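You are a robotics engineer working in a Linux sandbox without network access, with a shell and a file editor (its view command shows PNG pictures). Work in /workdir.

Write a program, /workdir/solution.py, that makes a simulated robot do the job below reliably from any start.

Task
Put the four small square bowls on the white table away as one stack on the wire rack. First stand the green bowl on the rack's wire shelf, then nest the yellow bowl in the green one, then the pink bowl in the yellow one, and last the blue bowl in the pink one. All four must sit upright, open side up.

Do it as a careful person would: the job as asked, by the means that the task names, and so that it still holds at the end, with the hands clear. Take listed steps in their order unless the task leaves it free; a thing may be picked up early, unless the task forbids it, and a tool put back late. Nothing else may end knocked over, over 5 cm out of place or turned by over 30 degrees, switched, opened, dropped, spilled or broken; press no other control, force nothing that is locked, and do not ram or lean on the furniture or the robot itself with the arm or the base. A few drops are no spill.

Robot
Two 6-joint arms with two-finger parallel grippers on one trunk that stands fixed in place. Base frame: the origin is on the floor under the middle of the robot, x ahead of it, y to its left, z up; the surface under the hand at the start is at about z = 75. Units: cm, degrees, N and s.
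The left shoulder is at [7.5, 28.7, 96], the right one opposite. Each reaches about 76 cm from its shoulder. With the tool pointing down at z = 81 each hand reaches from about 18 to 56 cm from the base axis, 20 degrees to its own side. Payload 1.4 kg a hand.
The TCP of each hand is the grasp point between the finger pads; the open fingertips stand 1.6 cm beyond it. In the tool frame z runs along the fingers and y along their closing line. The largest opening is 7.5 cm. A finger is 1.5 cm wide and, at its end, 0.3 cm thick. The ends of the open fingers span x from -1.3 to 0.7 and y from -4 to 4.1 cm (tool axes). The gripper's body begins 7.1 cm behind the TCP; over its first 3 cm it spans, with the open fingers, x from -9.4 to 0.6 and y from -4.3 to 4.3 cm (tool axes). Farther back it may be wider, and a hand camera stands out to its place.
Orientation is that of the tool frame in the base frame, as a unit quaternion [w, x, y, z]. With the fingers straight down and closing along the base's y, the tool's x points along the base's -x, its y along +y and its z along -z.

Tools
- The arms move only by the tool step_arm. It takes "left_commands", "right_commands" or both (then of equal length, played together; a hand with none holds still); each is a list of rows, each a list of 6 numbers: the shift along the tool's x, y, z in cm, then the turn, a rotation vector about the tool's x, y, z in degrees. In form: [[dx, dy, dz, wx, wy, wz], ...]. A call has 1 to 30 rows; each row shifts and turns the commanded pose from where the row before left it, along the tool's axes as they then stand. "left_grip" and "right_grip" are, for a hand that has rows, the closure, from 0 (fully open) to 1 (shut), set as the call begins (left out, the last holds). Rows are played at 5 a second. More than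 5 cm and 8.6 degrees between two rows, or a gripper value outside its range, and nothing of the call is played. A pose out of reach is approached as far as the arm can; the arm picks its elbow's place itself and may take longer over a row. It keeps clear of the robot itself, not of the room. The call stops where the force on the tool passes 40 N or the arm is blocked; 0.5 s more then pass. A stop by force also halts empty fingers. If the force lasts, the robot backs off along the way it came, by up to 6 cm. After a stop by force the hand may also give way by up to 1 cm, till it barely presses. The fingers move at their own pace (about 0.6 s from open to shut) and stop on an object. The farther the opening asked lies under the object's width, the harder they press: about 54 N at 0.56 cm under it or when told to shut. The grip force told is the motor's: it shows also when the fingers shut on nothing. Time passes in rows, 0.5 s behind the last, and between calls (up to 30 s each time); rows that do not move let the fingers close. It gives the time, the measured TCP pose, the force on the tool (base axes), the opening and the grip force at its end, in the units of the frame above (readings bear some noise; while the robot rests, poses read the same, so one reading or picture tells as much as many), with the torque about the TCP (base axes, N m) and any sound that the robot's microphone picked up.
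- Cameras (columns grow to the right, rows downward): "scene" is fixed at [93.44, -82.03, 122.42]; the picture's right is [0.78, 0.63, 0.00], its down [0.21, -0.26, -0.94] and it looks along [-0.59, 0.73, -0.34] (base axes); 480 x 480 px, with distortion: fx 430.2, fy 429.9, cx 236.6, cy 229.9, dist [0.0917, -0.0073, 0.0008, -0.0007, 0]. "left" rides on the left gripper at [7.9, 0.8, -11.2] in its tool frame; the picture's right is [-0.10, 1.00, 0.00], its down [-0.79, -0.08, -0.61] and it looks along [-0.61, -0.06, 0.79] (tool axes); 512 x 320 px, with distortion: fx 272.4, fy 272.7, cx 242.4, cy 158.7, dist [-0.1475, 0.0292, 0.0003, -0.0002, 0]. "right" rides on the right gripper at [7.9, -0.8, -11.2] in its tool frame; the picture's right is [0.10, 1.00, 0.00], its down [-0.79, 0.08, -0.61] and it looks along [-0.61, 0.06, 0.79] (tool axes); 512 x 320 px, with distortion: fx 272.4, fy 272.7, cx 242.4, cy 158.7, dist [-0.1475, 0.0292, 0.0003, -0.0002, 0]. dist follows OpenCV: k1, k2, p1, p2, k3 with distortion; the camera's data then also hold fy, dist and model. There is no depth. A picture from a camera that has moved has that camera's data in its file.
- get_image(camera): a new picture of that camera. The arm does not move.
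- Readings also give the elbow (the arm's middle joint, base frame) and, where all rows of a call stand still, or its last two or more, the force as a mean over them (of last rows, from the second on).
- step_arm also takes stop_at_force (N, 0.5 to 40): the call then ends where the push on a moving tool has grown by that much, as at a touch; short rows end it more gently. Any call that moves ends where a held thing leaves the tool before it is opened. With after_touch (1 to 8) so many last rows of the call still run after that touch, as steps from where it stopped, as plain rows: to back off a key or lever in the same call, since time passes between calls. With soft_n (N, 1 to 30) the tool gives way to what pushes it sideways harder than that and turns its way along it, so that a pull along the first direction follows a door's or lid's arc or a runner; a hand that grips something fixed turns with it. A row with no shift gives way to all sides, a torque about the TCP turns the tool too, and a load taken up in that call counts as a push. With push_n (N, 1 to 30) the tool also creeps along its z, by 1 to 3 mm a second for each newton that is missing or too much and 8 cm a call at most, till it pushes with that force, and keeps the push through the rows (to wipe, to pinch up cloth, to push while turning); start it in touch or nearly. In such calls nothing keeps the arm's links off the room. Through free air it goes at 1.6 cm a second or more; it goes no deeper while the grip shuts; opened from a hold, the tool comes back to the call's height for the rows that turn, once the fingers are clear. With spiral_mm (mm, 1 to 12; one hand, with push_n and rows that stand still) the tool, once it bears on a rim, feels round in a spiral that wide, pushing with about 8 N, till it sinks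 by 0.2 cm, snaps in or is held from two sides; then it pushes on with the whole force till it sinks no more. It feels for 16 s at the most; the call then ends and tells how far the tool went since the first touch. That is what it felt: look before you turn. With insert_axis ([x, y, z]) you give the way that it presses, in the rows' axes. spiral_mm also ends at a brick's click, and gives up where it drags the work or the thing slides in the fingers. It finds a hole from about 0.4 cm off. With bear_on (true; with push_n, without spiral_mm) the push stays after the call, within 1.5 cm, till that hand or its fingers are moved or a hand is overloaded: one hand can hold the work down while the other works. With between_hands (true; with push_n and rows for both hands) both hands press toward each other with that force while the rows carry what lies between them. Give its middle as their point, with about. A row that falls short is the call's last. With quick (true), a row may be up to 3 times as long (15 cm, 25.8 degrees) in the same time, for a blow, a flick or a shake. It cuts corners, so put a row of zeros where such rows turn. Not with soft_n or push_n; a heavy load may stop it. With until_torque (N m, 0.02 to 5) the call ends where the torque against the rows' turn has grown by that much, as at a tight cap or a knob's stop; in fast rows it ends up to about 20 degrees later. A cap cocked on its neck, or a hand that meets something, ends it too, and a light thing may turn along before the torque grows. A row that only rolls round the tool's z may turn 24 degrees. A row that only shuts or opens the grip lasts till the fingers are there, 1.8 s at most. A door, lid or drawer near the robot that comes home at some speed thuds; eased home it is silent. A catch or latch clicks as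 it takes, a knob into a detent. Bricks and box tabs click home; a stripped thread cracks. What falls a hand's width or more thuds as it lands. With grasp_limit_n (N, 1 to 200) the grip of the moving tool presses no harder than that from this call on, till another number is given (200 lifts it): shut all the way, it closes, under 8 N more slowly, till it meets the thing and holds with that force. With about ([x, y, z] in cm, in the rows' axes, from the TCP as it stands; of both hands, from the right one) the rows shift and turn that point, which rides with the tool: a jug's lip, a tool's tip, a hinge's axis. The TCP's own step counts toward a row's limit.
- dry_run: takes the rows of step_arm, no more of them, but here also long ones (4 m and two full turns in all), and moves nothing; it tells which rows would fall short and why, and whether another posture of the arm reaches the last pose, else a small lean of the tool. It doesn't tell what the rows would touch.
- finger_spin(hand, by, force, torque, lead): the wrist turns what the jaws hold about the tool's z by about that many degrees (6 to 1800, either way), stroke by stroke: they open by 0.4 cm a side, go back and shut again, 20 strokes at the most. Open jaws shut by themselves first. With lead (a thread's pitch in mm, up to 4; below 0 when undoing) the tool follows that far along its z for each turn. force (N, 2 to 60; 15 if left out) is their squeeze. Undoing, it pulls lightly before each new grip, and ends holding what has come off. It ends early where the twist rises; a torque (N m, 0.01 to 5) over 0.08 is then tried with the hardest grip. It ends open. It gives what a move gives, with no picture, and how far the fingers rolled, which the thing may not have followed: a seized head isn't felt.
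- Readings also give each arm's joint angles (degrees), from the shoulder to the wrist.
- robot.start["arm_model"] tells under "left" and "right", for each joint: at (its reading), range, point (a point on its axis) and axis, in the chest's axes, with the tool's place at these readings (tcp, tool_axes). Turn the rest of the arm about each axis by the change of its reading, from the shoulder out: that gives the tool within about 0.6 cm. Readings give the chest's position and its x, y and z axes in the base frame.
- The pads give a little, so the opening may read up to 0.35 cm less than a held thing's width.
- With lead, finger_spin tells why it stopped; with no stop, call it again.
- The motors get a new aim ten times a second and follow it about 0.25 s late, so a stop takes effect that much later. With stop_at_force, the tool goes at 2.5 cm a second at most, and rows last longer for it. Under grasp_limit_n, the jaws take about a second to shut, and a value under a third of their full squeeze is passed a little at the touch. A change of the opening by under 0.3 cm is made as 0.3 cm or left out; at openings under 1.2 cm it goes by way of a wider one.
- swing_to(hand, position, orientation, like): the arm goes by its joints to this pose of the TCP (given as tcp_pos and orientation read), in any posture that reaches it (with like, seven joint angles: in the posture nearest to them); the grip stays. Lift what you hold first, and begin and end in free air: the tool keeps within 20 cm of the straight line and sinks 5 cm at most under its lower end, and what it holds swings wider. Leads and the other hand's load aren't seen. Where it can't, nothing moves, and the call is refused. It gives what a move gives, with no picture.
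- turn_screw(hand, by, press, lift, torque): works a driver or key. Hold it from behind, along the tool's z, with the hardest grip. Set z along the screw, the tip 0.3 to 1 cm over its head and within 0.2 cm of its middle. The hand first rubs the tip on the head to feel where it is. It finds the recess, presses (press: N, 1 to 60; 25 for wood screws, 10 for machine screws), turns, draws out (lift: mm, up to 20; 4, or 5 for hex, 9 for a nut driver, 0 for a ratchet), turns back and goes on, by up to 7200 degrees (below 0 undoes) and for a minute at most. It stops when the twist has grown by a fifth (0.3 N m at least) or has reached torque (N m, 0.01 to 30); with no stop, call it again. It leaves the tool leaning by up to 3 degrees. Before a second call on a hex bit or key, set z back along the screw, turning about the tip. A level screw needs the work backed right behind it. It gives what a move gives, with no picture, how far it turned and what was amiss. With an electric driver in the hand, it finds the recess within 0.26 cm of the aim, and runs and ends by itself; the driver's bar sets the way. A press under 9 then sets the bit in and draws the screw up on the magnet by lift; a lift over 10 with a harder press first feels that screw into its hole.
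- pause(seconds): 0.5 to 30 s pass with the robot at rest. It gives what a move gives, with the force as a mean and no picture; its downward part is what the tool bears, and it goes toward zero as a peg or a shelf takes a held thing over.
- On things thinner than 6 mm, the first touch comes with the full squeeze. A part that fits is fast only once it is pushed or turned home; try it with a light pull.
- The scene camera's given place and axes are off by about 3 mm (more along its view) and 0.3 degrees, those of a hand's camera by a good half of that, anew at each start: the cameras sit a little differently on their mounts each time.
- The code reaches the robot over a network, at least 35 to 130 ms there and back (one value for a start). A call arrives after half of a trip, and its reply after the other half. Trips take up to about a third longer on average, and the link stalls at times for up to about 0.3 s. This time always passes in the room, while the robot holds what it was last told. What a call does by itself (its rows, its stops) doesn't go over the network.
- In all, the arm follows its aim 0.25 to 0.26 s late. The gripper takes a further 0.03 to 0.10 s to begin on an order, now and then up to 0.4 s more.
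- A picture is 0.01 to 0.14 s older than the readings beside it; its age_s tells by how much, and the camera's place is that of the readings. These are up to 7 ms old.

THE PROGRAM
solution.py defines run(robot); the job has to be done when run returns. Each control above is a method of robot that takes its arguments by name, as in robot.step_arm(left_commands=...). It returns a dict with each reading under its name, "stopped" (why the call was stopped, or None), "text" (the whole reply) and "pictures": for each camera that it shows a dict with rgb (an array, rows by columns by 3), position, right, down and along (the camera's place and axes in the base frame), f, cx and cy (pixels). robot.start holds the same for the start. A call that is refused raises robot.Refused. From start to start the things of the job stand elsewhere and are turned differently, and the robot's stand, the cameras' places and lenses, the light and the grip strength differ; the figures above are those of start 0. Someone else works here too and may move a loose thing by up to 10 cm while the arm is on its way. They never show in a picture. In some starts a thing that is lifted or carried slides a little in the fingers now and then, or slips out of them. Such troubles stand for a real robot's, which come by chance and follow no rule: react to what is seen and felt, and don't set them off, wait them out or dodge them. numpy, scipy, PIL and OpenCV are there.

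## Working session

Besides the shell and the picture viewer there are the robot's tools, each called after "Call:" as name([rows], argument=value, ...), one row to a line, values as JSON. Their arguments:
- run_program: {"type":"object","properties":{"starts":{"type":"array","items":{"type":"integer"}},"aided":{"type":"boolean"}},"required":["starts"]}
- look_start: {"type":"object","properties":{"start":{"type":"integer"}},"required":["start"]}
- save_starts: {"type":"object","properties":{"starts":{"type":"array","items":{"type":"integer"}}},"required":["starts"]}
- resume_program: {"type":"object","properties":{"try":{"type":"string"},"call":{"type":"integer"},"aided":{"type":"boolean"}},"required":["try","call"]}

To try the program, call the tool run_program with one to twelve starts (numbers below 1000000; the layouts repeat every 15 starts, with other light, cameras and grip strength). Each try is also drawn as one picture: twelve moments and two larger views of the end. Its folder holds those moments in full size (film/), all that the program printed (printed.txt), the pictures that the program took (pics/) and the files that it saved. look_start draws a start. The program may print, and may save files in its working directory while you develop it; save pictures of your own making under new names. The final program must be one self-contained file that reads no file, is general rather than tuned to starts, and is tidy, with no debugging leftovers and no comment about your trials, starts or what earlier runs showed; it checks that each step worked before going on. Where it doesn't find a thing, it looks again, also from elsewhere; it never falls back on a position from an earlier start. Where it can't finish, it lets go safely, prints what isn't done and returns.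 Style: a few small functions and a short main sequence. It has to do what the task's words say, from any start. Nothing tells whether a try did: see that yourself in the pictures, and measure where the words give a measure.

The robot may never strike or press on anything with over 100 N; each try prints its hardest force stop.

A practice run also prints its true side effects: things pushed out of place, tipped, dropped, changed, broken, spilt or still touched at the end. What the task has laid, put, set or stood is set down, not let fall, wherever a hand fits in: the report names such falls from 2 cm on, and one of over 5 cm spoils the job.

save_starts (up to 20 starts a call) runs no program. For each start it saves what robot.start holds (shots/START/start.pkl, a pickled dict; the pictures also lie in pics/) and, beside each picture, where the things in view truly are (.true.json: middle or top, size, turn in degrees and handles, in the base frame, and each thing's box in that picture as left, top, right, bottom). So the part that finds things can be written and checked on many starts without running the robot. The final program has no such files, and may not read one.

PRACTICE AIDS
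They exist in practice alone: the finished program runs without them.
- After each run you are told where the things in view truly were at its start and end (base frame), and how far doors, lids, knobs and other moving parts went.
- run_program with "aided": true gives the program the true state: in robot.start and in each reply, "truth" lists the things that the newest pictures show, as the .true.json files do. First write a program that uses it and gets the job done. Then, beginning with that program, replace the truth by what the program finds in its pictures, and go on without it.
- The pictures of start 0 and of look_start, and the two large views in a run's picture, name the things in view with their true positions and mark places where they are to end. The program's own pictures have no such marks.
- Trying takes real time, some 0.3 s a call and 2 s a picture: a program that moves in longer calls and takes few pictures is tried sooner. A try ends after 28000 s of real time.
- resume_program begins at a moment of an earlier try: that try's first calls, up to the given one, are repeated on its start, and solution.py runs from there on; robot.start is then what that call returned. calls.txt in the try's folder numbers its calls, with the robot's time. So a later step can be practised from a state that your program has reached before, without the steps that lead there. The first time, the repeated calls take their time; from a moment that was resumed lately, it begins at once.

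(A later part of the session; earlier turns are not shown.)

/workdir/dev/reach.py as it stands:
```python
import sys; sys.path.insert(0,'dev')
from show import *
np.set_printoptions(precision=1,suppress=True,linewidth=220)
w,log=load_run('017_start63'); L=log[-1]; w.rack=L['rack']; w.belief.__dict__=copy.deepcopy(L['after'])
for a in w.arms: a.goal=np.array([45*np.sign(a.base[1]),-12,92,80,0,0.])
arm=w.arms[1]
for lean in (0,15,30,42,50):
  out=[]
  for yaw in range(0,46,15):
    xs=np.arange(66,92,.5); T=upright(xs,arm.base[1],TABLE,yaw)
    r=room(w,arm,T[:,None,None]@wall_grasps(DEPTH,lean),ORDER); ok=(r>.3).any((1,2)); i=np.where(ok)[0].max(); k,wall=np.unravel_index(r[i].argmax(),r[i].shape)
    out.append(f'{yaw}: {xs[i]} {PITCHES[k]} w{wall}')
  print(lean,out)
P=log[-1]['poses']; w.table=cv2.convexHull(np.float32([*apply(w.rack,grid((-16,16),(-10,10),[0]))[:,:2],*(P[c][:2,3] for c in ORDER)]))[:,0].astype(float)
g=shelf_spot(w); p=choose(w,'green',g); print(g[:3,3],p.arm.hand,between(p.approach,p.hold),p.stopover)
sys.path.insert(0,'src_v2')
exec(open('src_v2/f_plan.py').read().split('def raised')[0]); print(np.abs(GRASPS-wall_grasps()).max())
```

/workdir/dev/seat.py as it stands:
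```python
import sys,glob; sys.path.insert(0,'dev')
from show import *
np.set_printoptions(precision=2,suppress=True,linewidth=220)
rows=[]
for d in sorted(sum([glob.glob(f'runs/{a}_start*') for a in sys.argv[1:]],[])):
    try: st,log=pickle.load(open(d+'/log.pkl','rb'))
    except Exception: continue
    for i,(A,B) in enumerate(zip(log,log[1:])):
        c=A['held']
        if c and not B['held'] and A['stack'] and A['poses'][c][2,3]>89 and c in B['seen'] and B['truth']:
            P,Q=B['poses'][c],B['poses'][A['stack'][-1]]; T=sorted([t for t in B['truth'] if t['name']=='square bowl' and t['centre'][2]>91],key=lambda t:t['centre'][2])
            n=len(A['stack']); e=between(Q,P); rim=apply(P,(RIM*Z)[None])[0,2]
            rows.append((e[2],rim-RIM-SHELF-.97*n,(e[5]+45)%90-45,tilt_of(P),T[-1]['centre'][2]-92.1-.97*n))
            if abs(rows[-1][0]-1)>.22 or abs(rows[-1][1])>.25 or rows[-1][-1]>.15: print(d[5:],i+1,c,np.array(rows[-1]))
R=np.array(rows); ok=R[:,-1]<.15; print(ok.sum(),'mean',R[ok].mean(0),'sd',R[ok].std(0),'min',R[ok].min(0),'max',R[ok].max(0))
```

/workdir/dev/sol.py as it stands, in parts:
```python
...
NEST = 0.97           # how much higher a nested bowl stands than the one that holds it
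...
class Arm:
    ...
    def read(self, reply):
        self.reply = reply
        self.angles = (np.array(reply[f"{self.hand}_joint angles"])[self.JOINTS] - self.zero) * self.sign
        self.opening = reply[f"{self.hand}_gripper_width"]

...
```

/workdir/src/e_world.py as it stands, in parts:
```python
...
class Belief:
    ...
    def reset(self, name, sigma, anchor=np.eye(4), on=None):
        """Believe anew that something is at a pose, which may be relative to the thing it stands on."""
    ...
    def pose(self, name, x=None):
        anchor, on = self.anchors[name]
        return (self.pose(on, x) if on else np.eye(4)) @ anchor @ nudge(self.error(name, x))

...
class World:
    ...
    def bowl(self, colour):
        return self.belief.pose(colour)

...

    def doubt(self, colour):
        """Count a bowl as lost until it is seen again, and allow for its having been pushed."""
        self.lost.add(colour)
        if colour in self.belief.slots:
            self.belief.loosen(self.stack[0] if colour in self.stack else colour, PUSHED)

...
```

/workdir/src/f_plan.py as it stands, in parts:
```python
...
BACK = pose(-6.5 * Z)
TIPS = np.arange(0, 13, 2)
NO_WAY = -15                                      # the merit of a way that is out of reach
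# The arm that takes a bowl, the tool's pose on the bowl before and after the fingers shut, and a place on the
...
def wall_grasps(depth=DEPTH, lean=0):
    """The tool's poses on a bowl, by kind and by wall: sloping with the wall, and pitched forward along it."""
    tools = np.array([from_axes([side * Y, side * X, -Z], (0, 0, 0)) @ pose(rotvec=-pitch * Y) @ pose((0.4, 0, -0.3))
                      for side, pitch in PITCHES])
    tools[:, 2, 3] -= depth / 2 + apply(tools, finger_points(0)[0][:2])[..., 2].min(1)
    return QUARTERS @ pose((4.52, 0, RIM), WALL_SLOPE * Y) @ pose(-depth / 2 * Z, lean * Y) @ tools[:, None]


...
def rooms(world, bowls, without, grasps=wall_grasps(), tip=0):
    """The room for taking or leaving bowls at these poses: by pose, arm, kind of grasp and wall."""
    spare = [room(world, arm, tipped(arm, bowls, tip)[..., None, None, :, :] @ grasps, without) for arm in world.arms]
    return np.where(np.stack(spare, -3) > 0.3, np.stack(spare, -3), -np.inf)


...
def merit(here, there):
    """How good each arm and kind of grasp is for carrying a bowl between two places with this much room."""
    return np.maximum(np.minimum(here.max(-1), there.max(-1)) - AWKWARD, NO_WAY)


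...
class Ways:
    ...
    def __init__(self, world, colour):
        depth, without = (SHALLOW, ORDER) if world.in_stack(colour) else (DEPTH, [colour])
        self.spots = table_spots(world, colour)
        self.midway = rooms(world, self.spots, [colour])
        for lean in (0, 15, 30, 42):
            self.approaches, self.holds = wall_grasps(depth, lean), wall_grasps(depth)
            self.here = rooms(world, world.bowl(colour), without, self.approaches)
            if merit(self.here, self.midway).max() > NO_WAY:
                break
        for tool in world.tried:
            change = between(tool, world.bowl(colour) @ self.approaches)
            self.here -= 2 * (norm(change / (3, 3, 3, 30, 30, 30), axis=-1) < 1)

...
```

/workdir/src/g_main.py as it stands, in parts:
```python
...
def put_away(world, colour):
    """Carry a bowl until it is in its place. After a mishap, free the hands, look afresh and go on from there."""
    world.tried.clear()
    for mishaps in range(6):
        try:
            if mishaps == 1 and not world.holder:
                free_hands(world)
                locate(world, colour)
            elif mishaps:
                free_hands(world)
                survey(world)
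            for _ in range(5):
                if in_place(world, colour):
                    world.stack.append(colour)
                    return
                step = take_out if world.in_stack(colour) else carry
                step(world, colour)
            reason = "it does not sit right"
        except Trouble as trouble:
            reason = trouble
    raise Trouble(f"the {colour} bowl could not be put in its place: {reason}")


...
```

```bash
cd /workdir; for s in 63 68 65; do echo == $s; awk '/<< choose/{print; n=0} /inhand/{ if (n++==0) print}' runs/018_start$s/log.txt | cut -c1-200; done; grep -B14 -A3 "fell short" runs/018_start65/log.txt | cut -c1-250; python dev/marg.py 018
```

```text
== 63
<< choose ('right', (array([-1., 55.]), np.int64(2)), False, 'lean 42') cpu 0.1
       green (71.23 -20.53 82.37 yaw 66.1 tilt 40.5) err [ 0.68 -0.04  0.14] yaw 1.1 truetilt 41 z [79.1, 88.7] inhand [-0.31 -0.07 -0.55 -0.8  -1.02  0.81]
<< choose ('right', (array([-1.,  5.]), np.int64(3)), '(31.50 12.50 75.00 yaw -56.0 tilt 0.0)', 'lean 30') cpu 0.4
       yellow (26.74 14.52 81.81 yaw 5.6 tilt 28.9) err [0.16 0.26 0.24] yaw 0.6 truetilt 28 z [79.3, 87.7] inhand [-0.12 -0.08 -0.19 -0.6  -0.29  0.06]
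<< choose ('right', (array([ 1., 55.]), np.int64(2)), False, 'lean 0') cpu 0.4
       yellow (30.39 10.81 79.41 yaw 32.5 tilt 2.8) err [0.17 0.17 0.01] yaw 2.5 truetilt 2 z [79.1, 84.1] inhand [ 0.14 -0.15  0.15  1.13 -0.14 -2.1 ]
<< choose ('left', (array([-1., 45.]), np.int64(2)), False, 'lean 42') cpu 1.1
       pink (46.87 20.32 82.61 yaw 51.5 tilt 42.0) err [ 0.09  0.44 -0.06] yaw 0.5 truetilt 43 z [79.4, 89.2] inhand [-0.51  0.01 -0.64 -0.62 -0.24 -0.69]
<< choose ('left', (array([ 1., 55.]), np.int64(1)), False, 'lean 30') cpu 1.5
       blue (47.51 -5.33 81.88 yaw 8.5 tilt 28.8) err [0.03 0.23 0.4 ] yaw 0.5 truetilt 28 z [79.1, 87.8] inhand [-0.25  0.   -0.25  0.57 -1.88 -0.48]
== 68
<< choose ('right', (array([-1., 15.]), np.int64(2)), '(61.50 -35.00 75.00 yaw 21.0 tilt 0.0)', 'lean 42') cpu 0.2
       green (71.32 -44.03 82.22 yaw -6.1 tilt 39.5) err [-0.37 -0.38  0.42] yaw -0.1 truetilt 40 z [78.8, 88.3] inhand [-0.02  0.13 -0.38 -1.59 -0.03  0.81]
<< choose ('right', (array([-1., 40.]), np.int64(2)), False, 'lean 0') cpu 0.2
       green (59.91 -35.12 79.28 yaw 18.6 tilt 1.9) err [-0.33 -0.17  0.18] yaw -0.4 truetilt 2 z [78.9, 83.6] inhand [-0.01  0.14 -0.19 -1.41  0.37  0.48]
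<< choose ('left', (array([ 1., 15.]), np.int64(0)), '(31.50 -10.00 75.00 yaw -29.0 tilt 0.0)', 'lean 30') cpu 0.6
<< choose ('right', (array([-1., 45.]), np.int64(0)), False, 'lean 0') cpu 0.6
       yellow (27.57 -14.60 79.75 yaw -16.8 tilt 0.4) err [-0.33  0.02  0.15] yaw -1.8 truetilt 0 z [79.6, 84.1] inhand [ 0.11  0.16 -0.18 -0.89  0.34  0.3 ]
<< choose ('right', (array([-1., 35.]), np.int64(2)), False, 'lean 42') cpu 1.2
       pink (42.39 3.71 82.78 yaw 72.4 tilt 41.0) err [-0.18  0.11  0.24] yaw 1.4 truetilt 41 z [79.3, 89.1] inhand [-0.35  0.13 -0.43 -1.17 -1.05 -0.25]
<< choose ('right', (array([-1., 50.]), np.int64(2)), False, 'lean 30') cpu 1.8
       blue (43.39 -20.87 81.66 yaw 76.4 tilt 29.2) err [ 0.01 -0.03  0.08] yaw 0.4 truetilt 29 z [79.1, 87.9] inhand [-0.09  0.13 -0.31 -0.71 -1.29  0.14]
== 65
<< choose ('right', (array([-1., 15.]), np.int64(2)), '(41.50 5.00 75.00 yaw 93.0 tilt 0.0)', 'lean 42') cpu 0.2
<< choose ('right', (array([ 1., 55.]), np.int64(1)), False, 'lean 15') cpu 0.2
<< choose ('right', (array([-1., 55.]), np.int64(2)), False, 'lean 0') cpu 0.2
       green (74.80 -23.87 79.53 yaw 52.9 tilt 0.1) err [0.81 0.24 0.03] yaw -0.1 truetilt 1 z [79.4, 83.9] inhand [-0.07  0.18  0.06  0.36 -0.51  0.66]
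<< choose ('right', (array([-1., 55.]), np.int64(3)), False, 'lean 30') cpu 0.4
       yellow (29.43 13.04 81.61 yaw 52.5 tilt 29.5) err [0.37 0.26 0.12] yaw 0.5 truetilt 29 z [79.2, 87.6] inhand [-0.26  0.25 -0.19 -0.07  0.82  1.07]
<< choose ('left', (array([ 1., 55.]), np.int64(1)), False, 'lean 42') cpu 1.1
       pink (44.36 18.01 83.07 yaw -4.8 tilt 41.2) err [0.55 0.25 0.22] yaw -3.8 truetilt 42 z [79.5, 89.6] inhand [-0.3  -0.12 -0.25  1.2  -1.46  0.63]
<< choose ('left', (array([ 1., 50.]), np.int64(1)), False, 'lean 30') cpu 1.2
       blue (48.94 -6.07 81.70 yaw 3.1 tilt 29.6) err [0.66 0.12 0.32] yaw -1.9 truetilt 29 z [78.9, 87.7] inhand [-0.02 -0.11 -0.3   1.27 -1.28  0.3 ]
LOOK 6 call 22 right ['green'] cpu 0.1 cal [ 0.08  0.19  0.02 -1.92 -0.64 -1.78 -0.26  0.05  0.74] [ 0.23  0.09  0.04 -0.08  0.22 -0.05]
       green (80.91 -23.04 75.01 yaw 35.2 tilt 0.7) err [0.99 0.25 0.01] yaw -0.8 truetilt 0 z [75.0, 79.4] 
       truth []
   call 23 right 9 rows t 84.1 tcp [77.8, -19.85, 78.56] F [-1.1, -1.3, 1.5] w 2.96 0.1  
   call 24 right 1 rows t 85.0 tcp [77.84, -19.85, 78.29] F [2.8, 0.3, 1.4] w 2.96 0.1  
   call 25 right 1 rows t 85.8 tcp [77.68, -19.75, 78.08] F [0.7, -0.9, 1.1] w 2.96 0.0  
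   settle 0.25 0.53/0.4 -> 0.18/0.3 in 2 slack 0.3 lead [ 0.21  1.5  -1.5   1.09  0.26  0.25]
        obs green ok [255.     1.     0.     1.     0.45   0.12   1.65]
LOOK 7 call 26 right ['green'] cpu 0.1 cal [ 0.16  0.45 -0.02 -2.23 -0.64 -1.69 -0.38 -0.06  0.8 ] [ 0.12  0.12  0.04 -0.   -0.03  0.06]
       green (80.89 -23.04 75.01 yaw 35.2 tilt 0.6) err [0.77 0.34 0.01] yaw 1.2 truetilt 0 z [75.0, 79.4] 
       truth []
   call 27 right 2 rows t 87.2 tcp [77.6, -19.82, 77.72] F [6.5, 1.1, -2.5] w 2.96 0.1  
   call 28 right 1 rows t 88.0 tcp [77.42, -19.99, 77.29] F [-4.5, -1.5, 1.4] w 2.96 0.0  
   call 29 right 1 rows t 88.8 tcp [77.75, -20.04, 77.78] F [6.4, 1.2, -2.2] w 2.96 0.1  
!! TROUBLE in pick the right arm was stopped (it fell short)
>> free_hands
   call 31 left 3 rows t 90.9 tcp [24.11, 47.71, 102.07] F [1.4, 1.5, 0.7] w 2.96 0.1  
   call 32 right 3 rows t 92.3 tcp [77.97, -19.95, 78.52] F [-5.4, -0.9, 1.5] w 2.96 0.0  
018_start63 slide 2 g ez0.2 y0 | y ez0.1 y0 | y rel[ 0.  -0.2 -0. ] y-3 mv0.0/0 | p rel[0.  0.3 0. ] y1 mv0.0/0 | b rel[0.  0.  0.1] y-1 mv0.1/0
018_start65 slide 3 g ez0.3 y0 | y rel[-0.1 -0.   0.2] y1 mv0.5/2 | p rel[-0.  -0.   0.1] y0 mv1.2/1 | b rel[ 0.1 -0.1 -0.1] y-9 mv0.1/1
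018_start68 slide 2 g ez0.1 y-2 | g ez0.3 y1 | y rel[-0.2 -0.1  0.2] y2 mv0.1/2 | p rel[-0.1 -0.   0.3] y-1 mv1.1/3 | b rel[ 0.  -0.   0.1] y5 mv0.1/1
```

```bash
cd /workdir && grep -A200 ">> nest" runs/018_start65/log.txt | grep -E "^LOOK|^       (green|yellow|pink|blue)|obs|>> nest|>> let_go" | cut -c1-170 | tail -62
```

```text
        obs pink ok [217.     0.97   0.     0.97   0.54   0.21   2.93]
LOOK 25 call 92 left ['pink'] cpu 0.1 cal [-0.61 -0.13  0.4  -0.27 -2.64 -0.3  -0.1  -0.15  0.64] [ 0.15 -0.04 -0.    0.09  0.08 -0.12]
       pink (45.76 19.26 75.01 yaw -5.1 tilt 0.3) err [0.46 0.15 0.01] yaw -0.1 truetilt 0 z [75.0, 79.4] 
        obs pink ok [288.     0.97   0.     0.99   0.49   0.21   1.4 ]
LOOK 26 call 94 left ['pink'] cpu 0.1 cal [-0.57 -0.09  0.33 -0.26 -2.66 -0.27 -0.15 -0.17  0.59] [ 0.09  0.1   0.01 -0.01 -0.03 -0.  ]
       pink (45.77 19.28 75.01 yaw -5.4 tilt 0.4) err [0.46 0.16 0.01] yaw -0.4 truetilt 0 z [75.0, 79.4] 
        obs pink ok [377.     0.99   0.     0.99   0.69   0.17   5.12]
LOOK 27 call 97 left ['pink'] cpu 0.1 cal [-0.57 -0.09  0.33 -0.26 -2.66 -0.27 -0.15 -0.17  0.59] [0. 0. 0. 0. 0. 0.]
       pink (44.36 18.01 83.07 yaw -4.8 tilt 41.2) err [0.55 0.25 0.22] yaw -3.8 truetilt 42 z [79.5, 89.6] inhand [-0.3  -0.12 -0.25  1.2  -1.46  0.63]
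>> nest left
        obs yellow ok [64.    0.77  0.    0.96  0.09  0.91  8.23]
        obs green ok [34.    1.    0.    0.85  0.06  0.05  1.43]
        obs pink ok [278.     0.99   0.     0.99   0.51   0.13   0.65]
LOOK 28 call 99 left ['green', 'pink', 'yellow'] cpu 0.2 cal [-0.56 -0.03  0.41 -0.35 -2.68 -0.24 -0.18 -0.18  0.59] [ 0.22  0.02  0.07 -0.16  0.05  0.13]
       green (64.09 8.16 89.94 yaw 86.2 tilt 0.5) err [0.68 0.14 0.04] yaw -1.8 truetilt 0 z [89.9, 94.3] 
       yellow (64.16 8.10 90.84 yaw 85.5 tilt 0.9) err [ 0.73  0.09 -0.06] yaw -2.5 truetilt 0 z [90.9, 95.3] 
       pink (62.53 8.59 95.67 yaw -0.9 tilt 1.0) err [0.56 0.16 0.17] yaw -1.9 truetilt 1 z [95.4, 100.0] inhand [-0.33 -0.14 -0.25  1.29 -1.74  0.64]
        obs yellow ok [45.    0.78  0.    0.98  0.07  0.82  4.9 ]
        obs green ok [83.    1.    0.    0.99  0.15  0.23  6.45]
        obs pink ok [247.     0.99   0.     0.99   0.45   0.1    0.19]
LOOK 29 call 101 left ['green', 'pink', 'yellow'] cpu 0.1 cal [-0.58  0.03  0.45 -0.44 -2.68 -0.22 -0.2  -0.17  0.59] [ 0.22 -0.05 -0.   -0.06 -0.04  0.3 ]
       green (64.04 8.19 89.96 yaw 87.8 tilt 0.4) err [0.55 0.28 0.06] yaw -0.2 truetilt 0 z [89.9, 94.3] 
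       yellow (64.21 8.14 90.80 yaw 85.2 tilt 0.7) err [ 0.68  0.24 -0.1 ] yaw -2.8 truetilt 0 z [90.9, 95.3] 
       pink (63.31 8.16 94.17 yaw -4.8 tilt 0.6) err [0.53 0.25 0.17] yaw -2.8 truetilt 1 z [94.0, 98.5] inhand [-0.35 -0.14 -0.25  1.39 -1.98  0.64]
>> let_go left
        obs pink ok [156.     0.9    0.     0.9    0.35   0.48   1.84]
        obs green ok [91.    1.    0.    0.99  0.24  0.11  8.61]
LOOK 30 call 108 left ['green', 'pink'] cpu 0.1 cal [-0.56 -0.02  0.57 -0.46 -2.63 -0.2  -0.16 -0.16  0.55] [ 0.27  0.08  0.07 -0.08  0.12  0.11]
       green (65.14 8.07 89.99 yaw 88.5 tilt 0.6) err [0.46 0.37 0.09] yaw -0.5 truetilt 0 z [89.9, 94.3] 
       pink (65.14 8.04 91.73 yaw 81.7 tilt 1.9) err [ 0.37  0.35 -0.07] yaw -7.3 truetilt 0 z [91.8, 96.2] 
        obs blue ok [216.     0.97   0.     0.91   0.52   0.17   1.67]
LOOK 31 call 110 left ['blue'] cpu 0.1 cal [-0.51 -0.    0.58 -0.43 -2.59 -0.14 -0.17 -0.19  0.56] [ 0.08  0.13  0.   -0.13  0.02  0.11]
       blue (49.99 -5.63 74.99 yaw 2.8 tilt 0.3) err [ 0.59  0.08 -0.01] yaw -0.2 truetilt 0 z [75.0, 79.4] 
        obs blue ok [215.     0.95   0.     0.98   0.39   0.37   3.01]
LOOK 32 call 112 left ['blue'] cpu 0.1 cal [-0.5   0.07  0.49 -0.42 -2.65 -0.12 -0.24 -0.23  0.56] [ 0.15  0.01  0.05 -0.1  -0.06  0.13]
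       blue (49.99 -5.63 74.99 yaw 2.4 tilt 0.4) err [ 0.59  0.08 -0.01] yaw -0.6 truetilt 0 z [75.0, 79.4] 
        obs blue ok [273.     0.98   0.     0.96   0.51   0.18   3.39]
LOOK 33 call 115 left ['blue'] cpu 0.1 cal [-0.5   0.07  0.49 -0.42 -2.65 -0.12 -0.24 -0.23  0.56] [0. 0. 0. 0. 0. 0.]
       blue (48.94 -6.07 81.70 yaw 3.1 tilt 29.6) err [0.66 0.12 0.32] yaw -1.9 truetilt 29 z [78.9, 87.7] inhand [-0.02 -0.11 -0.3   1.27 -1.28  0.3 ]
>> nest left
        obs pink ok [66.    0.92  0.    0.95  0.12  0.45  3.78]
        obs green ok [29.    1.    0.    0.64  0.06  0.44 10.73]
        obs blue ok [129.     0.99   0.     0.96   0.24   0.23   4.58]
LOOK 34 call 117 left ['blue', 'green', 'pink'] cpu 0.1 cal [-0.45  0.13  0.45 -0.43 -2.67 -0.09 -0.26 -0.25  0.58] [ 0.11  0.18  0.   -0.19  0.    0.18]
       green (65.14 7.93 89.99 yaw 88.3 tilt 0.8) err [0.47 0.25 0.09] yaw -0.7 truetilt 0 z [89.9, 94.3] 
       pink (65.39 7.83 91.72 yaw 79.6 tilt 1.1) err [ 0.65  0.13 -0.08] yaw -9.4 truetilt 0 z [91.8, 96.2] 
       blue (63.57 8.69 97.15 yaw -7.6 tilt 1.3) err [ 0.6   0.25 -0.15] yaw -0.6 truetilt 1 z [97.2, 101.8] inhand [-0.04 -0.14 -0.2   2.13 -1.65  0.34]
        obs pink ok [54.    0.81  0.    0.89  0.08  0.8   5.09]
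        obs yellow ok [22.    1.    0.    0.89  0.04  0.16  2.71]
        obs green ok [58.    1.    0.    0.82  0.11  0.42  9.45]
        obs blue ok [101.     1.     0.     0.96   0.19   0.18   0.85]
LOOK 35 call 120 left ['blue', 'green', 'pink', 'yellow'] cpu 0.1 cal [-0.47  0.16  0.45 -0.45 -2.71 -0.08 -0.27 -0.25  0.59] [ 0.11 -0.15 -0.01 -0.09 -0.11  0.41]
       green (65.17 7.97 90.00 yaw 89.4 tilt 1.0) err [0.49 0.3  0.1 ] yaw 0.4 truetilt 0 z [89.9, 94.3] 
       yellow (65.34 7.97 90.83 yaw 86.1 tilt 0.8) err [ 0.62  0.28 -0.07] yaw -2.9 truetilt 0 z [90.9, 95.3] 
       pink (65.42 7.89 91.66 yaw 81.4 tilt 1.1) err [ 0.68  0.21 -0.14] yaw -7.6 truetilt 0 z [91.8, 96.2] 
       blue (64.64 7.74 95.24 yaw -10.5 tilt 0.7) err [0.56 0.22 0.04] yaw -0.5 truetilt 1 z [95.2, 99.7] inhand [-0.04 -0.14 -0.14  2.31 -1.9   0.22]
>> let_go left
        obs blue ok [158.     0.95   0.     0.85   0.39   0.24   0.48]
        obs green ok [51.    1.    0.    0.82  0.13  0.1   2.19]
LOOK 36 call 126 left ['blue', 'green'] cpu 0.1 cal [-0.47  0.16  0.47 -0.46 -2.71 -0.08 -0.27 -0.25  0.59] [ 0.09  0.01  0.03 -0.02  0.06  0.03]
       green (65.62 8.12 90.01 yaw 89.4 tilt 1.0) err [0.93 0.36 0.11] yaw 1.4 truetilt 0 z [89.9, 94.3] 
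       blue (65.72 7.87 92.58 yaw 82.6 tilt 0.6) err [ 1.    0.06 -0.22] yaw -5.4 truetilt 0 z [92.8, 97.2] 
```

```bash
cd /workdir && python - <<'EOF'
def sub(path, old, new):
    s = open(path).read(); assert s.count(old) == 1, (path, old, s.count(old)); open(path, 'w').write(s.replace(old, new))
E,F,G='src/e_world.py','src/f_plan.py','src/g_main.py'
sub(F, '''        for lean in (0, 15, 30, 42):
            self.approaches, self.holds = wall_grasps(depth, lean), wall_grasps(depth)
            self.here = rooms(world, world.bowl(colour), without, self.approaches)
            if merit(self.here, self.midway).max() > NO_WAY:
                break
''', '''        heres = {lean: rooms(world, world.bowl(colour), without, wall_grasps(depth, lean)) for lean in LEANS}
        lean = max(LEANS, key=lambda lean: min(heres[lean].max(), 1.2) - lean / 100)
        self.here, self.approaches, self.holds = heres[lean], wall_grasps(depth, lean), wall_grasps(depth)
''')
sub(F, '''TIPS = np.arange(0, 13, 2)
''', '''LEANS = (0, 15, 30, 42)                           # how far the fingers may lean beyond a wall's slope
TIPS = np.arange(0, 13, 2)                        # how far a bowl may be tipped as it is let go
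''')
sub(E, '''STUCK = ''', '''SEATED = (0.08, 0.08, 0.1, 1, 1, 1)           # a bowl that has slipped home in the stack
STUCK = ''')
sub(E, '''    def doubt(self, colour):''', '''    def add_to_stack(self, colour):
        if self.stack:
            self.belief.reset(colour, SEATED, pose(NEST * Z), on=self.stack[-1])
        self.stack.append(colour)

    def doubt(self, colour):''')
sub(G, '''                    world.stack.append(colour)
''', '''                    world.add_to_stack(colour)
''')
EOF
dev/build.sh dev; python dev/reach.py | tail -3
```

```text
1162 dev/sol.py
50 ['0: 85.0 [-1. 15.] w2', '15: 85.5 [-1. 30.] w2', '30: 85.0 [-1. 45.] w2', '45: 84.0 [ 1. 55.] w1']
[66.3  5.  89.9] right [  0.1   0.3   0.   17.2  -0.  -24.6] None
8.881784197001252e-16
```

Call:
run_program(starts=[63,66,67,69,70,71,72,73,74,75,76,77], aided=true)

```text
start 63: the program ran to its end; ended at 212 s after 113 calls; force stops 0; side effects: none; picture: runs/019_start63/film.png
truly, at the start (base frame, cm): square bowl middle [71.3, -22.2, 77.2], turned -26.0 degrees; wire rack top [68.1, 7.9, 89.9], turned -90.0 degrees; square bowl middle [27.7, 14.1, 77.2], turned 6.0 degrees; green bowl top [71.3, -22.2, 75.4], turned -26.0 degrees; square bowl middle [46.8, 17.7, 77.2], turned -128.0 degrees; yellow bowl top [27.7, 14.1, 75.4], turned 6.0 degrees; square bowl middle [48.6, -5.4, 77.2], turned -172.0 degrees; pink bowl top [46.8, 17.7, 75.4], turned -128.0 degrees
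truly, at the end (base frame, cm): square bowl middle [65.9, 3.3, 92.1], turned 9.0 degrees; wire rack top [68.1, 7.9, 89.9], turned -90.0 degrees; square bowl middle [65.9, 3.3, 93.1], turned 99.0 degrees; green bowl top [65.9, 3.3, 90.3], turned 9.0 degrees; square bowl middle [65.9, 3.3, 94.0], turned -81.0 degrees; yellow bowl top [65.9, 3.3, 91.3], turned 99.0 degrees; square bowl middle [65.7, 3.5, 95.4], turned -170.0 degrees; pink bowl top [65.9, 3.3, 92.3], turned -81.0 degrees
looks 33 cpu 37 t 212.2 ['pick: the pink bowl has moved'] 1

start 66: the program ran to its end; ended at 264 s after 127 calls; force stops 0; side effects: none; picture: runs/019_start66/film.png
truly, at the start (base frame, cm): square bowl middle [65.5, -31.8, 77.2], turned 150.0 degrees; wire rack top [73.0, 6.6, 89.9], turned -90.0 degrees; square bowl middle [32.2, 8.0, 77.2], turned 8.0 degrees; green bowl top [65.5, -31.8, 75.4], turned 150.0 degrees; square bowl middle [48.4, 18.1, 77.2], turned 141.0 degrees; yellow bowl top [32.2, 8.0, 75.4], turned 8.0 degrees; square bowl middle [48.1, -2.9, 77.2], turned 30.0 degrees; pink bowl top [48.4, 18.1, 75.4], turned 141.0 degrees
truly, at the end (base frame, cm): square bowl middle [69.4, 6.4, 92.1], turned -169.0 degrees; wire rack top [73.0, 6.6, 89.9], turned -90.0 degrees; square bowl middle [69.4, 6.4, 93.1], turned 101.0 degrees; green bowl top [69.4, 6.4, 90.3], turned -169.0 degrees; square bowl middle [69.4, 6.4, 94.0], turned -169.0 degrees; yellow bowl top [69.4, 6.4, 91.3], turned 101.0 degrees; square bowl middle [69.4, 6.5, 95.2], turned 101.0 degrees; pink bowl top [69.4, 6.4, 92.3], turned -169.0 degrees
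looks 36 cpu 52 t 263.8 ['pick: the green bowl has moved'] 1

start 67: the program ran to its end; ended at 206 s after 110 calls; force stops 0; side effects: none; picture: runs/019_start67/film.png
truly, at the start (base frame, cm): square bowl middle [66.7, -24.2, 77.2], turned 8.0 degrees; wire rack top [76.3, 6.6, 89.9], turned -90.0 degrees; square bowl middle [37.9, -0.5, 77.2], turned -15.0 degrees; square bowl middle [52.2, 16.2, 77.2], turned -149.0 degrees; yellow bowl top [37.9, -0.5, 75.4], turned -15.0 degrees; square bowl middle [54.9, -10.8, 77.2], turned -110.0 degrees; pink bowl top [52.2, 16.2, 75.4], turned -149.0 degrees
truly, at the end (base frame, cm): square bowl middle [72.3, -1.1, 92.1], turned 57.0 degrees; wire rack top [76.3, 6.6, 89.9], turned -90.0 degrees; square bowl middle [72.3, -1.1, 93.1], turned -33.0 degrees; green bowl top [72.3, -1.1, 90.3], turned 57.0 degrees; square bowl middle [72.3, -1.1, 94.0], turned -123.0 degrees; yellow bowl top [72.3, -1.1, 91.3], turned -33.0 degrees; square bowl middle [72.3, -1.1, 95.0], turned -33.0 degrees; pink bowl top [72.3, -1.1, 92.3], turned -123.0 degrees
looks 31 cpu 35 t 205.6 ['pick: the green bowl has moved'] 1

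start 69: the program ran to its end; ended at 182 s after 96 calls; force stops 0; side effects: none; picture: runs/019_start69/film.png
truly, at the start (base frame, cm): square bowl middle [20.4, -73.6, 77.2], turned -78.0 degrees; wire rack top [44.6, -51.7, 89.9], turned -135.0 degrees; square bowl middle [20.1, -22.6, 77.2], turned -63.0 degrees; green bowl top [20.4, -73.6, 75.4], turned -78.0 degrees; square bowl middle [40.7, -25.5, 77.2], turned 112.0 degrees; square bowl middle [17.3, -47.2, 77.2], turned -17.0 degrees; pink bowl top [40.7, -25.5, 75.4], turned 112.0 degrees; wire rack middle [44.5, -52.1, 83.5], turned -135.0 degrees
truly, at the end (base frame, cm): square bowl middle [44.0, -52.3, 92.1], turned -119.0 degrees; wire rack top [44.6, -51.7, 89.9], turned -135.0 degrees; square bowl middle [44.0, -52.3, 93.1], turned -29.0 degrees; green bowl top [44.0, -52.3, 90.3], turned -119.0 degrees; square bowl middle [44.0, -52.3, 94.0], turned 151.0 degrees; yellow bowl top [44.0, -52.3, 91.3], turned -29.0 degrees; square bowl middle [44.0, -52.3, 95.0], turned -119.0 degrees; pink bowl top [44.0, -52.3, 92.3], turned 151.0 degrees; wire rack middle [44.5, -52.1, 83.5], turned -135.0 degrees
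looks 29 cpu 31 t 181.7 [] 0

start 70: the program ran to its end; ended at 173 s after 87 calls; force stops 0; side effects: none; picture: runs/019_start70/film.png
truly, at the start (base frame, cm): square bowl middle [54.8, -39.4, 77.2], turned 46.0 degrees; wire rack top [70.8, -11.9, 89.9], turned -135.0 degrees; square bowl middle [42.4, 10.6, 77.2], turned -40.0 degrees; green bowl top [54.8, -39.4, 75.4], turned 46.0 degrees; square bowl middle [61.2, 9.9, 77.2], turned -10.0 degrees; yellow bowl top [42.4, 10.6, 75.4], turned -40.0 degrees; square bowl middle [51.5, -4.4, 77.2], turned 138.0 degrees; pink bowl top [61.2, 9.9, 75.4], turned -10.0 degrees
truly, at the end (base frame, cm): square bowl middle [64.8, -17.8, 92.1], turned 60.0 degrees; wire rack top [70.8, -11.9, 89.9], turned -135.0 degrees; square bowl middle [64.8, -17.8, 93.1], turned -30.0 degrees; green bowl top [64.8, -17.8, 90.3], turned 60.0 degrees; square bowl middle [64.8, -17.8, 94.0], turned -30.0 degrees; yellow bowl top [64.8, -17.8, 91.3], turned -30.0 degrees; square bowl middle [64.8, -17.8, 95.0], turned 150.0 degrees; pink bowl top [64.8, -17.8, 92.3], turned -30.0 degrees
looks 29 cpu 34 t 173.4 [] 0

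start 71: the program ran to its end; ended at 191 s after 109 calls; force stops 0; side effects: none; picture: runs/019_start71/film.png
truly, at the start (base frame, cm): square bowl middle [63.7, -37.9, 77.2], turned -74.0 degrees; wire rack top [73.1, -7.7, 89.9], turned -90.0 degrees; square bowl middle [33.0, -6.5, 77.2], turned -126.0 degrees; green bowl top [63.7, -37.9, 75.4], turned -74.0 degrees; square bowl middle [49.0, -3.5, 77.2], turned 25.0 degrees; yellow bowl top [33.0, -6.5, 75.4], turned -126.0 degrees; square bowl middle [53.0, -23.9, 77.2], turned -79.0 degrees; pink bowl top [49.0, -3.5, 75.4], turned 25.0 degrees
truly, at the end (base frame, cm): square bowl middle [68.6, -12.1, 92.1], turned -107.0 degrees; wire rack top [73.1, -7.7, 89.9], turned -90.0 degrees; square bowl middle [68.6, -12.1, 93.1], turned 163.0 degrees; green bowl top [68.6, -12.1, 90.3], turned -107.0 degrees; square bowl middle [68.6, -12.1, 94.0], turned -17.0 degrees; yellow bowl top [68.6, -12.1, 91.3], turned 163.0 degrees; square bowl middle [68.5, -12.1, 95.2], turned -107.0 degrees; pink bowl top [68.6, -12.1, 92.3], turned -17.0 degrees
looks 29 cpu 35 t 190.6 [] 0

start 72: the program ran to its end; ended at 172 s after 95 calls; force stops 0; side effects: none; picture: runs/019_start72/film.png
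truly, at the start (base frame, cm): square bowl middle [57.4, -11.2, 77.2], turned -39.0 degrees; wire rack top [68.1, 19.4, 89.9], turned -90.0 degrees; square bowl middle [30.7, 13.1, 77.2], turned 169.0 degrees; square bowl middle [48.0, 24.7, 77.2], turned 19.0 degrees; yellow bowl top [30.7, 13.1, 75.4], turned 169.0 degrees; square bowl middle [50.0, 4.6, 77.2], turned 118.0 degrees; pink bowl top [48.0, 24.7, 75.4], turned 19.0 degrees; wire rack middle [68.3, 19.0, 83.5], turned -90.0 degrees
truly, at the end (base frame, cm): square bowl middle [67.7, 19.0, 92.1], turned -58.0 degrees; wire rack top [68.1, 19.4, 89.9], turned -90.0 degrees; square bowl middle [67.7, 19.0, 93.1], turned -58.0 degrees; green bowl top [67.7, 19.0, 90.3], turned -58.0 degrees; square bowl middle [67.7, 19.0, 94.0], turned 32.0 degrees; yellow bowl top [67.7, 19.0, 91.3], turned -58.0 degrees; square bowl middle [67.7, 19.0, 95.0], turned 122.0 degrees; pink bowl top [67.7, 19.0, 92.3], turned 32.0 degrees
looks 29 cpu 34 t 172.3 [] 0

start 73: the program ran to its end; ended at 199 s after 107 calls; force stops 0; side effects: none; picture: runs/019_start73/film.png
truly, at the start (base frame, cm): square bowl middle [69.4, -20.6, 77.2], turned 114.0 degrees; wire rack top [68.1, 11.6, 89.9], turned -90.0 degrees; square bowl middle [32.1, 11.9, 77.2], turned -178.0 degrees; green bowl top [69.4, -20.6, 75.4], turned 114.0 degrees; square bowl middle [45.4, 26.5, 77.2], turned -175.0 degrees; yellow bowl top [32.1, 11.9, 75.4], turned -178.0 degrees; square bowl middle [49.5, 6.0, 77.2], turned 30.0 degrees; pink bowl top [45.4, 26.5, 75.4], turned -175.0 degrees; wire rack middle [68.3, 11.2, 83.5], turned -90.0 degrees
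truly, at the end (base frame, cm): square bowl middle [66.1, 5.3, 92.1], turned 90.0 degrees; wire rack top [68.1, 11.6, 89.9], turned -90.0 degrees; square bowl middle [66.1, 5.3, 93.1], turned -90.0 degrees; green bowl top [66.1, 5.3, 90.3], turned 90.0 degrees; square bowl middle [66.1, 5.3, 94.0], turned -180.0 degrees; yellow bowl top [66.1, 5.3, 91.3], turned -90.0 degrees; square bowl middle [66.1, 5.3, 95.0], turned 0.0 degrees; pink bowl top [66.1, 5.3, 92.3], turned -180.0 degrees
looks 29 cpu 28 t 198.6 [] 0

start 74: the program ran to its end; ended at 193 s after 104 calls; force stops 0; side effects: none; picture: runs/019_start74/film.png
truly, at the start (base frame, cm): square bowl middle [56.8, -40.0, 77.2], turned -178.0 degrees; wire rack top [68.1, -9.1, 89.9], turned -90.0 degrees; square bowl middle [32.0, -4.0, 77.2], turned 47.0 degrees; green bowl top [56.8, -40.0, 75.4], turned -178.0 degrees; square bowl middle [50.5, 4.5, 77.2], turned -112.0 degrees; yellow bowl top [32.0, -4.0, 75.4], turned 47.0 degrees; square bowl middle [50.3, -16.4, 77.2], turned 76.0 degrees; pink bowl top [50.5, 4.5, 75.4], turned -112.0 degrees
truly, at the end (base frame, cm): square bowl middle [68.1, -10.3, 92.1], turned -103.0 degrees; square bowl middle [68.1, -10.3, 93.1], turned -13.0 degrees; green bowl top [68.1, -10.3, 90.3], turned -103.0 degrees; square bowl middle [68.1, -10.3, 94.0], turned -103.0 degrees; square bowl middle [68.0, -10.3, 95.0], turned 77.0 degrees
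looks 31 cpu 30 t 192.8 ['pick: the pink bowl has moved'] 1

start 75: the program ran to its end; ended at 217 s after 106 calls; force stops 0; side effects: none; picture: runs/019_start75/film.png
truly, at the start (base frame, cm): square bowl middle [51.4, -26.4, 77.2], turned -48.0 degrees; wire rack top [68.1, 0.8, 89.9], turned -90.0 degrees; square bowl middle [31.9, 4.2, 77.2], turned 115.0 degrees; green bowl top [51.4, -26.4, 75.4], turned -48.0 degrees; square bowl middle [45.5, 11.0, 77.2], turned -20.0 degrees; yellow bowl top [31.9, 4.2, 75.4], turned 115.0 degrees; square bowl middle [47.1, -10.7, 77.2], turned -169.0 degrees; pink bowl top [45.5, 11.0, 75.4], turned -20.0 degrees
truly, at the end (base frame, cm): square bowl middle [66.1, 3.2, 92.1], turned 12.0 degrees; square bowl middle [66.1, 3.2, 93.1], turned -168.0 degrees; green bowl top [66.1, 3.2, 90.3], turned 12.0 degrees; square bowl middle [66.1, 3.2, 94.0], turned 12.0 degrees; yellow bowl top [66.1, 3.2, 91.3], turned -168.0 degrees; square bowl middle [66.1, 3.2, 95.0], turned -168.0 degrees; pink bowl top [66.1, 3.2, 92.3], turned 12.0 degrees
looks 31 cpu 38 t 217.2 ['pick: the yellow bowl has moved'] 1

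start 76: the program ran to its end; ended at 167 s after 92 calls; force stops 0; side effects: none; picture: runs/019_start76/film.png
truly, at the start (base frame, cm): square bowl middle [46.1, -53.6, 77.2], turned -14.0 degrees; wire rack top [67.3, -29.0, 89.9], turned -135.0 degrees; square bowl middle [36.7, -3.9, 77.2], turned 75.0 degrees; green bowl top [46.1, -53.6, 75.4], turned -14.0 degrees; square bowl middle [59.8, -4.4, 77.2], turned -69.0 degrees; yellow bowl top [36.7, -3.9, 75.4], turned 75.0 degrees; square bowl middle [46.1, -19.6, 77.2], turned 105.0 degrees; pink bowl top [59.8, -4.4, 75.4], turned -69.0 degrees
truly, at the end (base frame, cm): square bowl middle [64.7, -31.5, 92.1], turned 44.0 degrees; wire rack top [67.3, -29.0, 89.9], turned -135.0 degrees; square bowl middle [64.7, -31.5, 93.1], turned 134.0 degrees; green bowl top [64.7, -31.5, 90.3], turned 44.0 degrees; square bowl middle [64.7, -31.5, 94.0], turned -46.0 degrees; yellow bowl top [64.7, -31.5, 91.3], turned 134.0 degrees; square bowl middle [64.7, -31.5, 95.0], turned 134.0 degrees; pink bowl top [64.7, -31.5, 92.3], turned -46.0 degrees
looks 29 cpu 31 t 167.3 [] 0

start 77: the program ran to its end; ended at 174 s after 90 calls; force stops 0; side effects: none; picture: runs/019_start77/film.png
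truly, at the start (base frame, cm): square bowl middle [48.7, -57.9, 77.2], turned -93.0 degrees; wire rack top [70.0, -25.3, 89.9], turned -135.0 degrees; square bowl middle [39.0, 3.5, 77.2], turned 35.0 degrees; green bowl top [48.7, -57.9, 75.4], turned -93.0 degrees; square bowl middle [58.5, -5.4, 77.2], turned -53.0 degrees; yellow bowl top [39.0, 3.5, 75.4], turned 35.0 degrees; square bowl middle [49.6, -16.1, 77.2], turned 103.0 degrees; pink bowl top [58.5, -5.4, 75.4], turned -53.0 degrees
truly, at the end (base frame, cm): square bowl middle [67.9, -27.7, 92.1], turned -43.0 degrees; wire rack top [70.0, -25.3, 89.9], turned -135.0 degrees; square bowl middle [67.9, -27.7, 93.1], turned 47.0 degrees; green bowl top [67.9, -27.7, 90.3], turned -43.0 degrees; square bowl middle [67.9, -27.7, 94.0], turned -43.0 degrees; square bowl middle [67.9, -27.7, 95.0], turned 137.0 degrees
looks 29 cpu 34 t 174.0 [] 0
```

```bash
cd /workdir && ls && ls runs | tail -30 && wc -l src/*.py && cat dev/build.sh && python dev/marg.py 019 && python dev/seat.py 019
```

```text
__pycache__
dev
pics
runs
shots
solution.py
src
src_v1
src_v2
start0
014_start54
014_start57
014_start59
015_start53
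015_start54
015_start59
016_start53
016_start54
016_start57
016_start59
017_start60
017_start61
017_start62
017_start63
017_start64
018_start63
018_start65
018_start68
019_start63
019_start66
019_start67
019_start69
019_start70
019_start71
019_start72
019_start73
019_start74
019_start75
019_start76
019_start77
  112 src/a_geo.py
  139 src/b_arm.py
  141 src/c_view.py
   57 src/d_rack.py
  272 src/e_world.py
  151 src/f_plan.py
  290 src/g_main.py
 1162 total
#!/bin/bash
# build.sh [dev] [extra files]
cd /workdir; cat src/[a-z]_*.py > dev/sol.py; cp dev/sol.py solution.py
if [ "$1" = dev ]; then shift; cat "$@" dev/tail.py </dev/null >> solution.py; fi
python -m py_compile solution.py && wc -l dev/sol.py
019_start63 slide 3 g ez0.2 y-1 | y rel[-0.2  0.2  0.1] y-5 mv0.1/1 | p rel[-0.1  0.1  0.2] y0 mv0.5/5 | b rel[-0.   0.1  0.2] y-3 mv0.6/4
019_start66 slide 3 g ez0.1 y0 | g ez0.2 y-1 | y rel[-0.2  0.   0.2] y-7 mv0.0/1 | p rel[-0.2  0.   0.1] y-2 mv0.1/1 | b rel[-0.2 -0.   0.1] y-5 mv0.3/1
019_start67 slide 4 g ez0.3 y2 | y rel[0.  0.2 0. ] y-1 mv0.2/0 | p rel[-0.1 -0.  -0.1] y-3 mv0.2/1 | b rel[0.1 0.4 0.1] y-4 mv0.2/2
019_start69 slide 2 g ez-0.3 y0 | y rel[ 0.2 -0.1 -0.2] y0 mv0.3/1 | p rel[ 0.  -0.1 -0. ] y0 mv0.0/0 | b rel[ 0.1 -0.2 -0.2] y2 mv0.0/0
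019_start70 slide 2 g ez0.1 y0 | y rel[-0.   0.   0.1] y0 mv0.0/0 | p rel[-0.1  0.2 -0.1] y-1 mv0.1/0 | b rel[ 0.1  0.2 -0. ] y-2 mv0.0/0
019_start71 slide 3 g ez0.2 y0 | y rel[-0.2 -0.   0.2] y1 mv0.2/1 | p rel[-0.1 -0.   0.2] y2 mv0.1/2 | b rel[-0.1 -0.1  0.2] y1 mv0.8/3
019_start72 slide 2 g ez0.0 y2 | y rel[ 0.2  0.1 -0.1] y2 mv0.1/0 | p rel[-0.2 -0.   0.2] y0 mv0.0/0 | b rel[-0.1  0.   0.1] y-1 mv0.0/1
019_start73 slide 4 g ez0.5 y-1 | y rel[-0.2  0.2  0. ] y-5 mv0.0/1 | p rel[-0.1  0.   0.1] y0 mv0.0/0 | b rel[-0.  -0.   0.1] y-2 mv0.0/1
019_start74 slide 4 g ez0.1 y0 | y rel[-0.1 -0.1  0.1] y4 mv0.1/2 | p rel[-0.2 -0.   0.2] y-1 mv0.1/0 | b rel[-0.1  0.1  0.2] y-2 mv0.3/1
019_start75 slide 2 g ez0.6 y0 | y rel[-0.   0.1  0.1] y-4 mv0.0/0 | p rel[-0.1 -0.   0.1] y0 mv0.3/2 | b rel[-0.   0.   0.2] y-1 mv0.1/0
019_start76 slide 2 g ez0.3 y1 | y rel[ 0.1 -0.  -0.1] y1 mv0.0/0 | p rel[0.1 0.1 0. ] y0 mv0.0/0 | b rel[ 0.2 -0.  -0.1] y-1 mv0.0/1
019_start77 slide 5 g ez0.2 y0 | y rel[ 0.1  0.  -0.1] y0 mv0.0/1 | p rel[ 0. -0.  0.] y0 mv0.0/0 | b rel[ 0.1  0.  -0.1] y1 mv0.0/0
019_start63 32 blue [1.46 0.46 0.76 4.84 0.39]
019_start66 29 pink [ 1.01  0.14 -1.24  3.33  0.16]
019_start66 35 blue [ 0.97  0.13 -0.1   3.14  0.19]
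019_start70 22 pink [ 0.81 -0.25  0.6   0.46 -0.04]
019_start71 28 blue [1.12 0.11 0.42 2.74 0.19]
32 mean [ 0.96  0.   -0.29  1.38 -0.  ] sd [0.09 0.11 0.83 0.77 0.04] min [ 0.79 -0.25 -2.49  0.29 -0.04] max [1.16 0.23 1.39 2.91 0.13]
```

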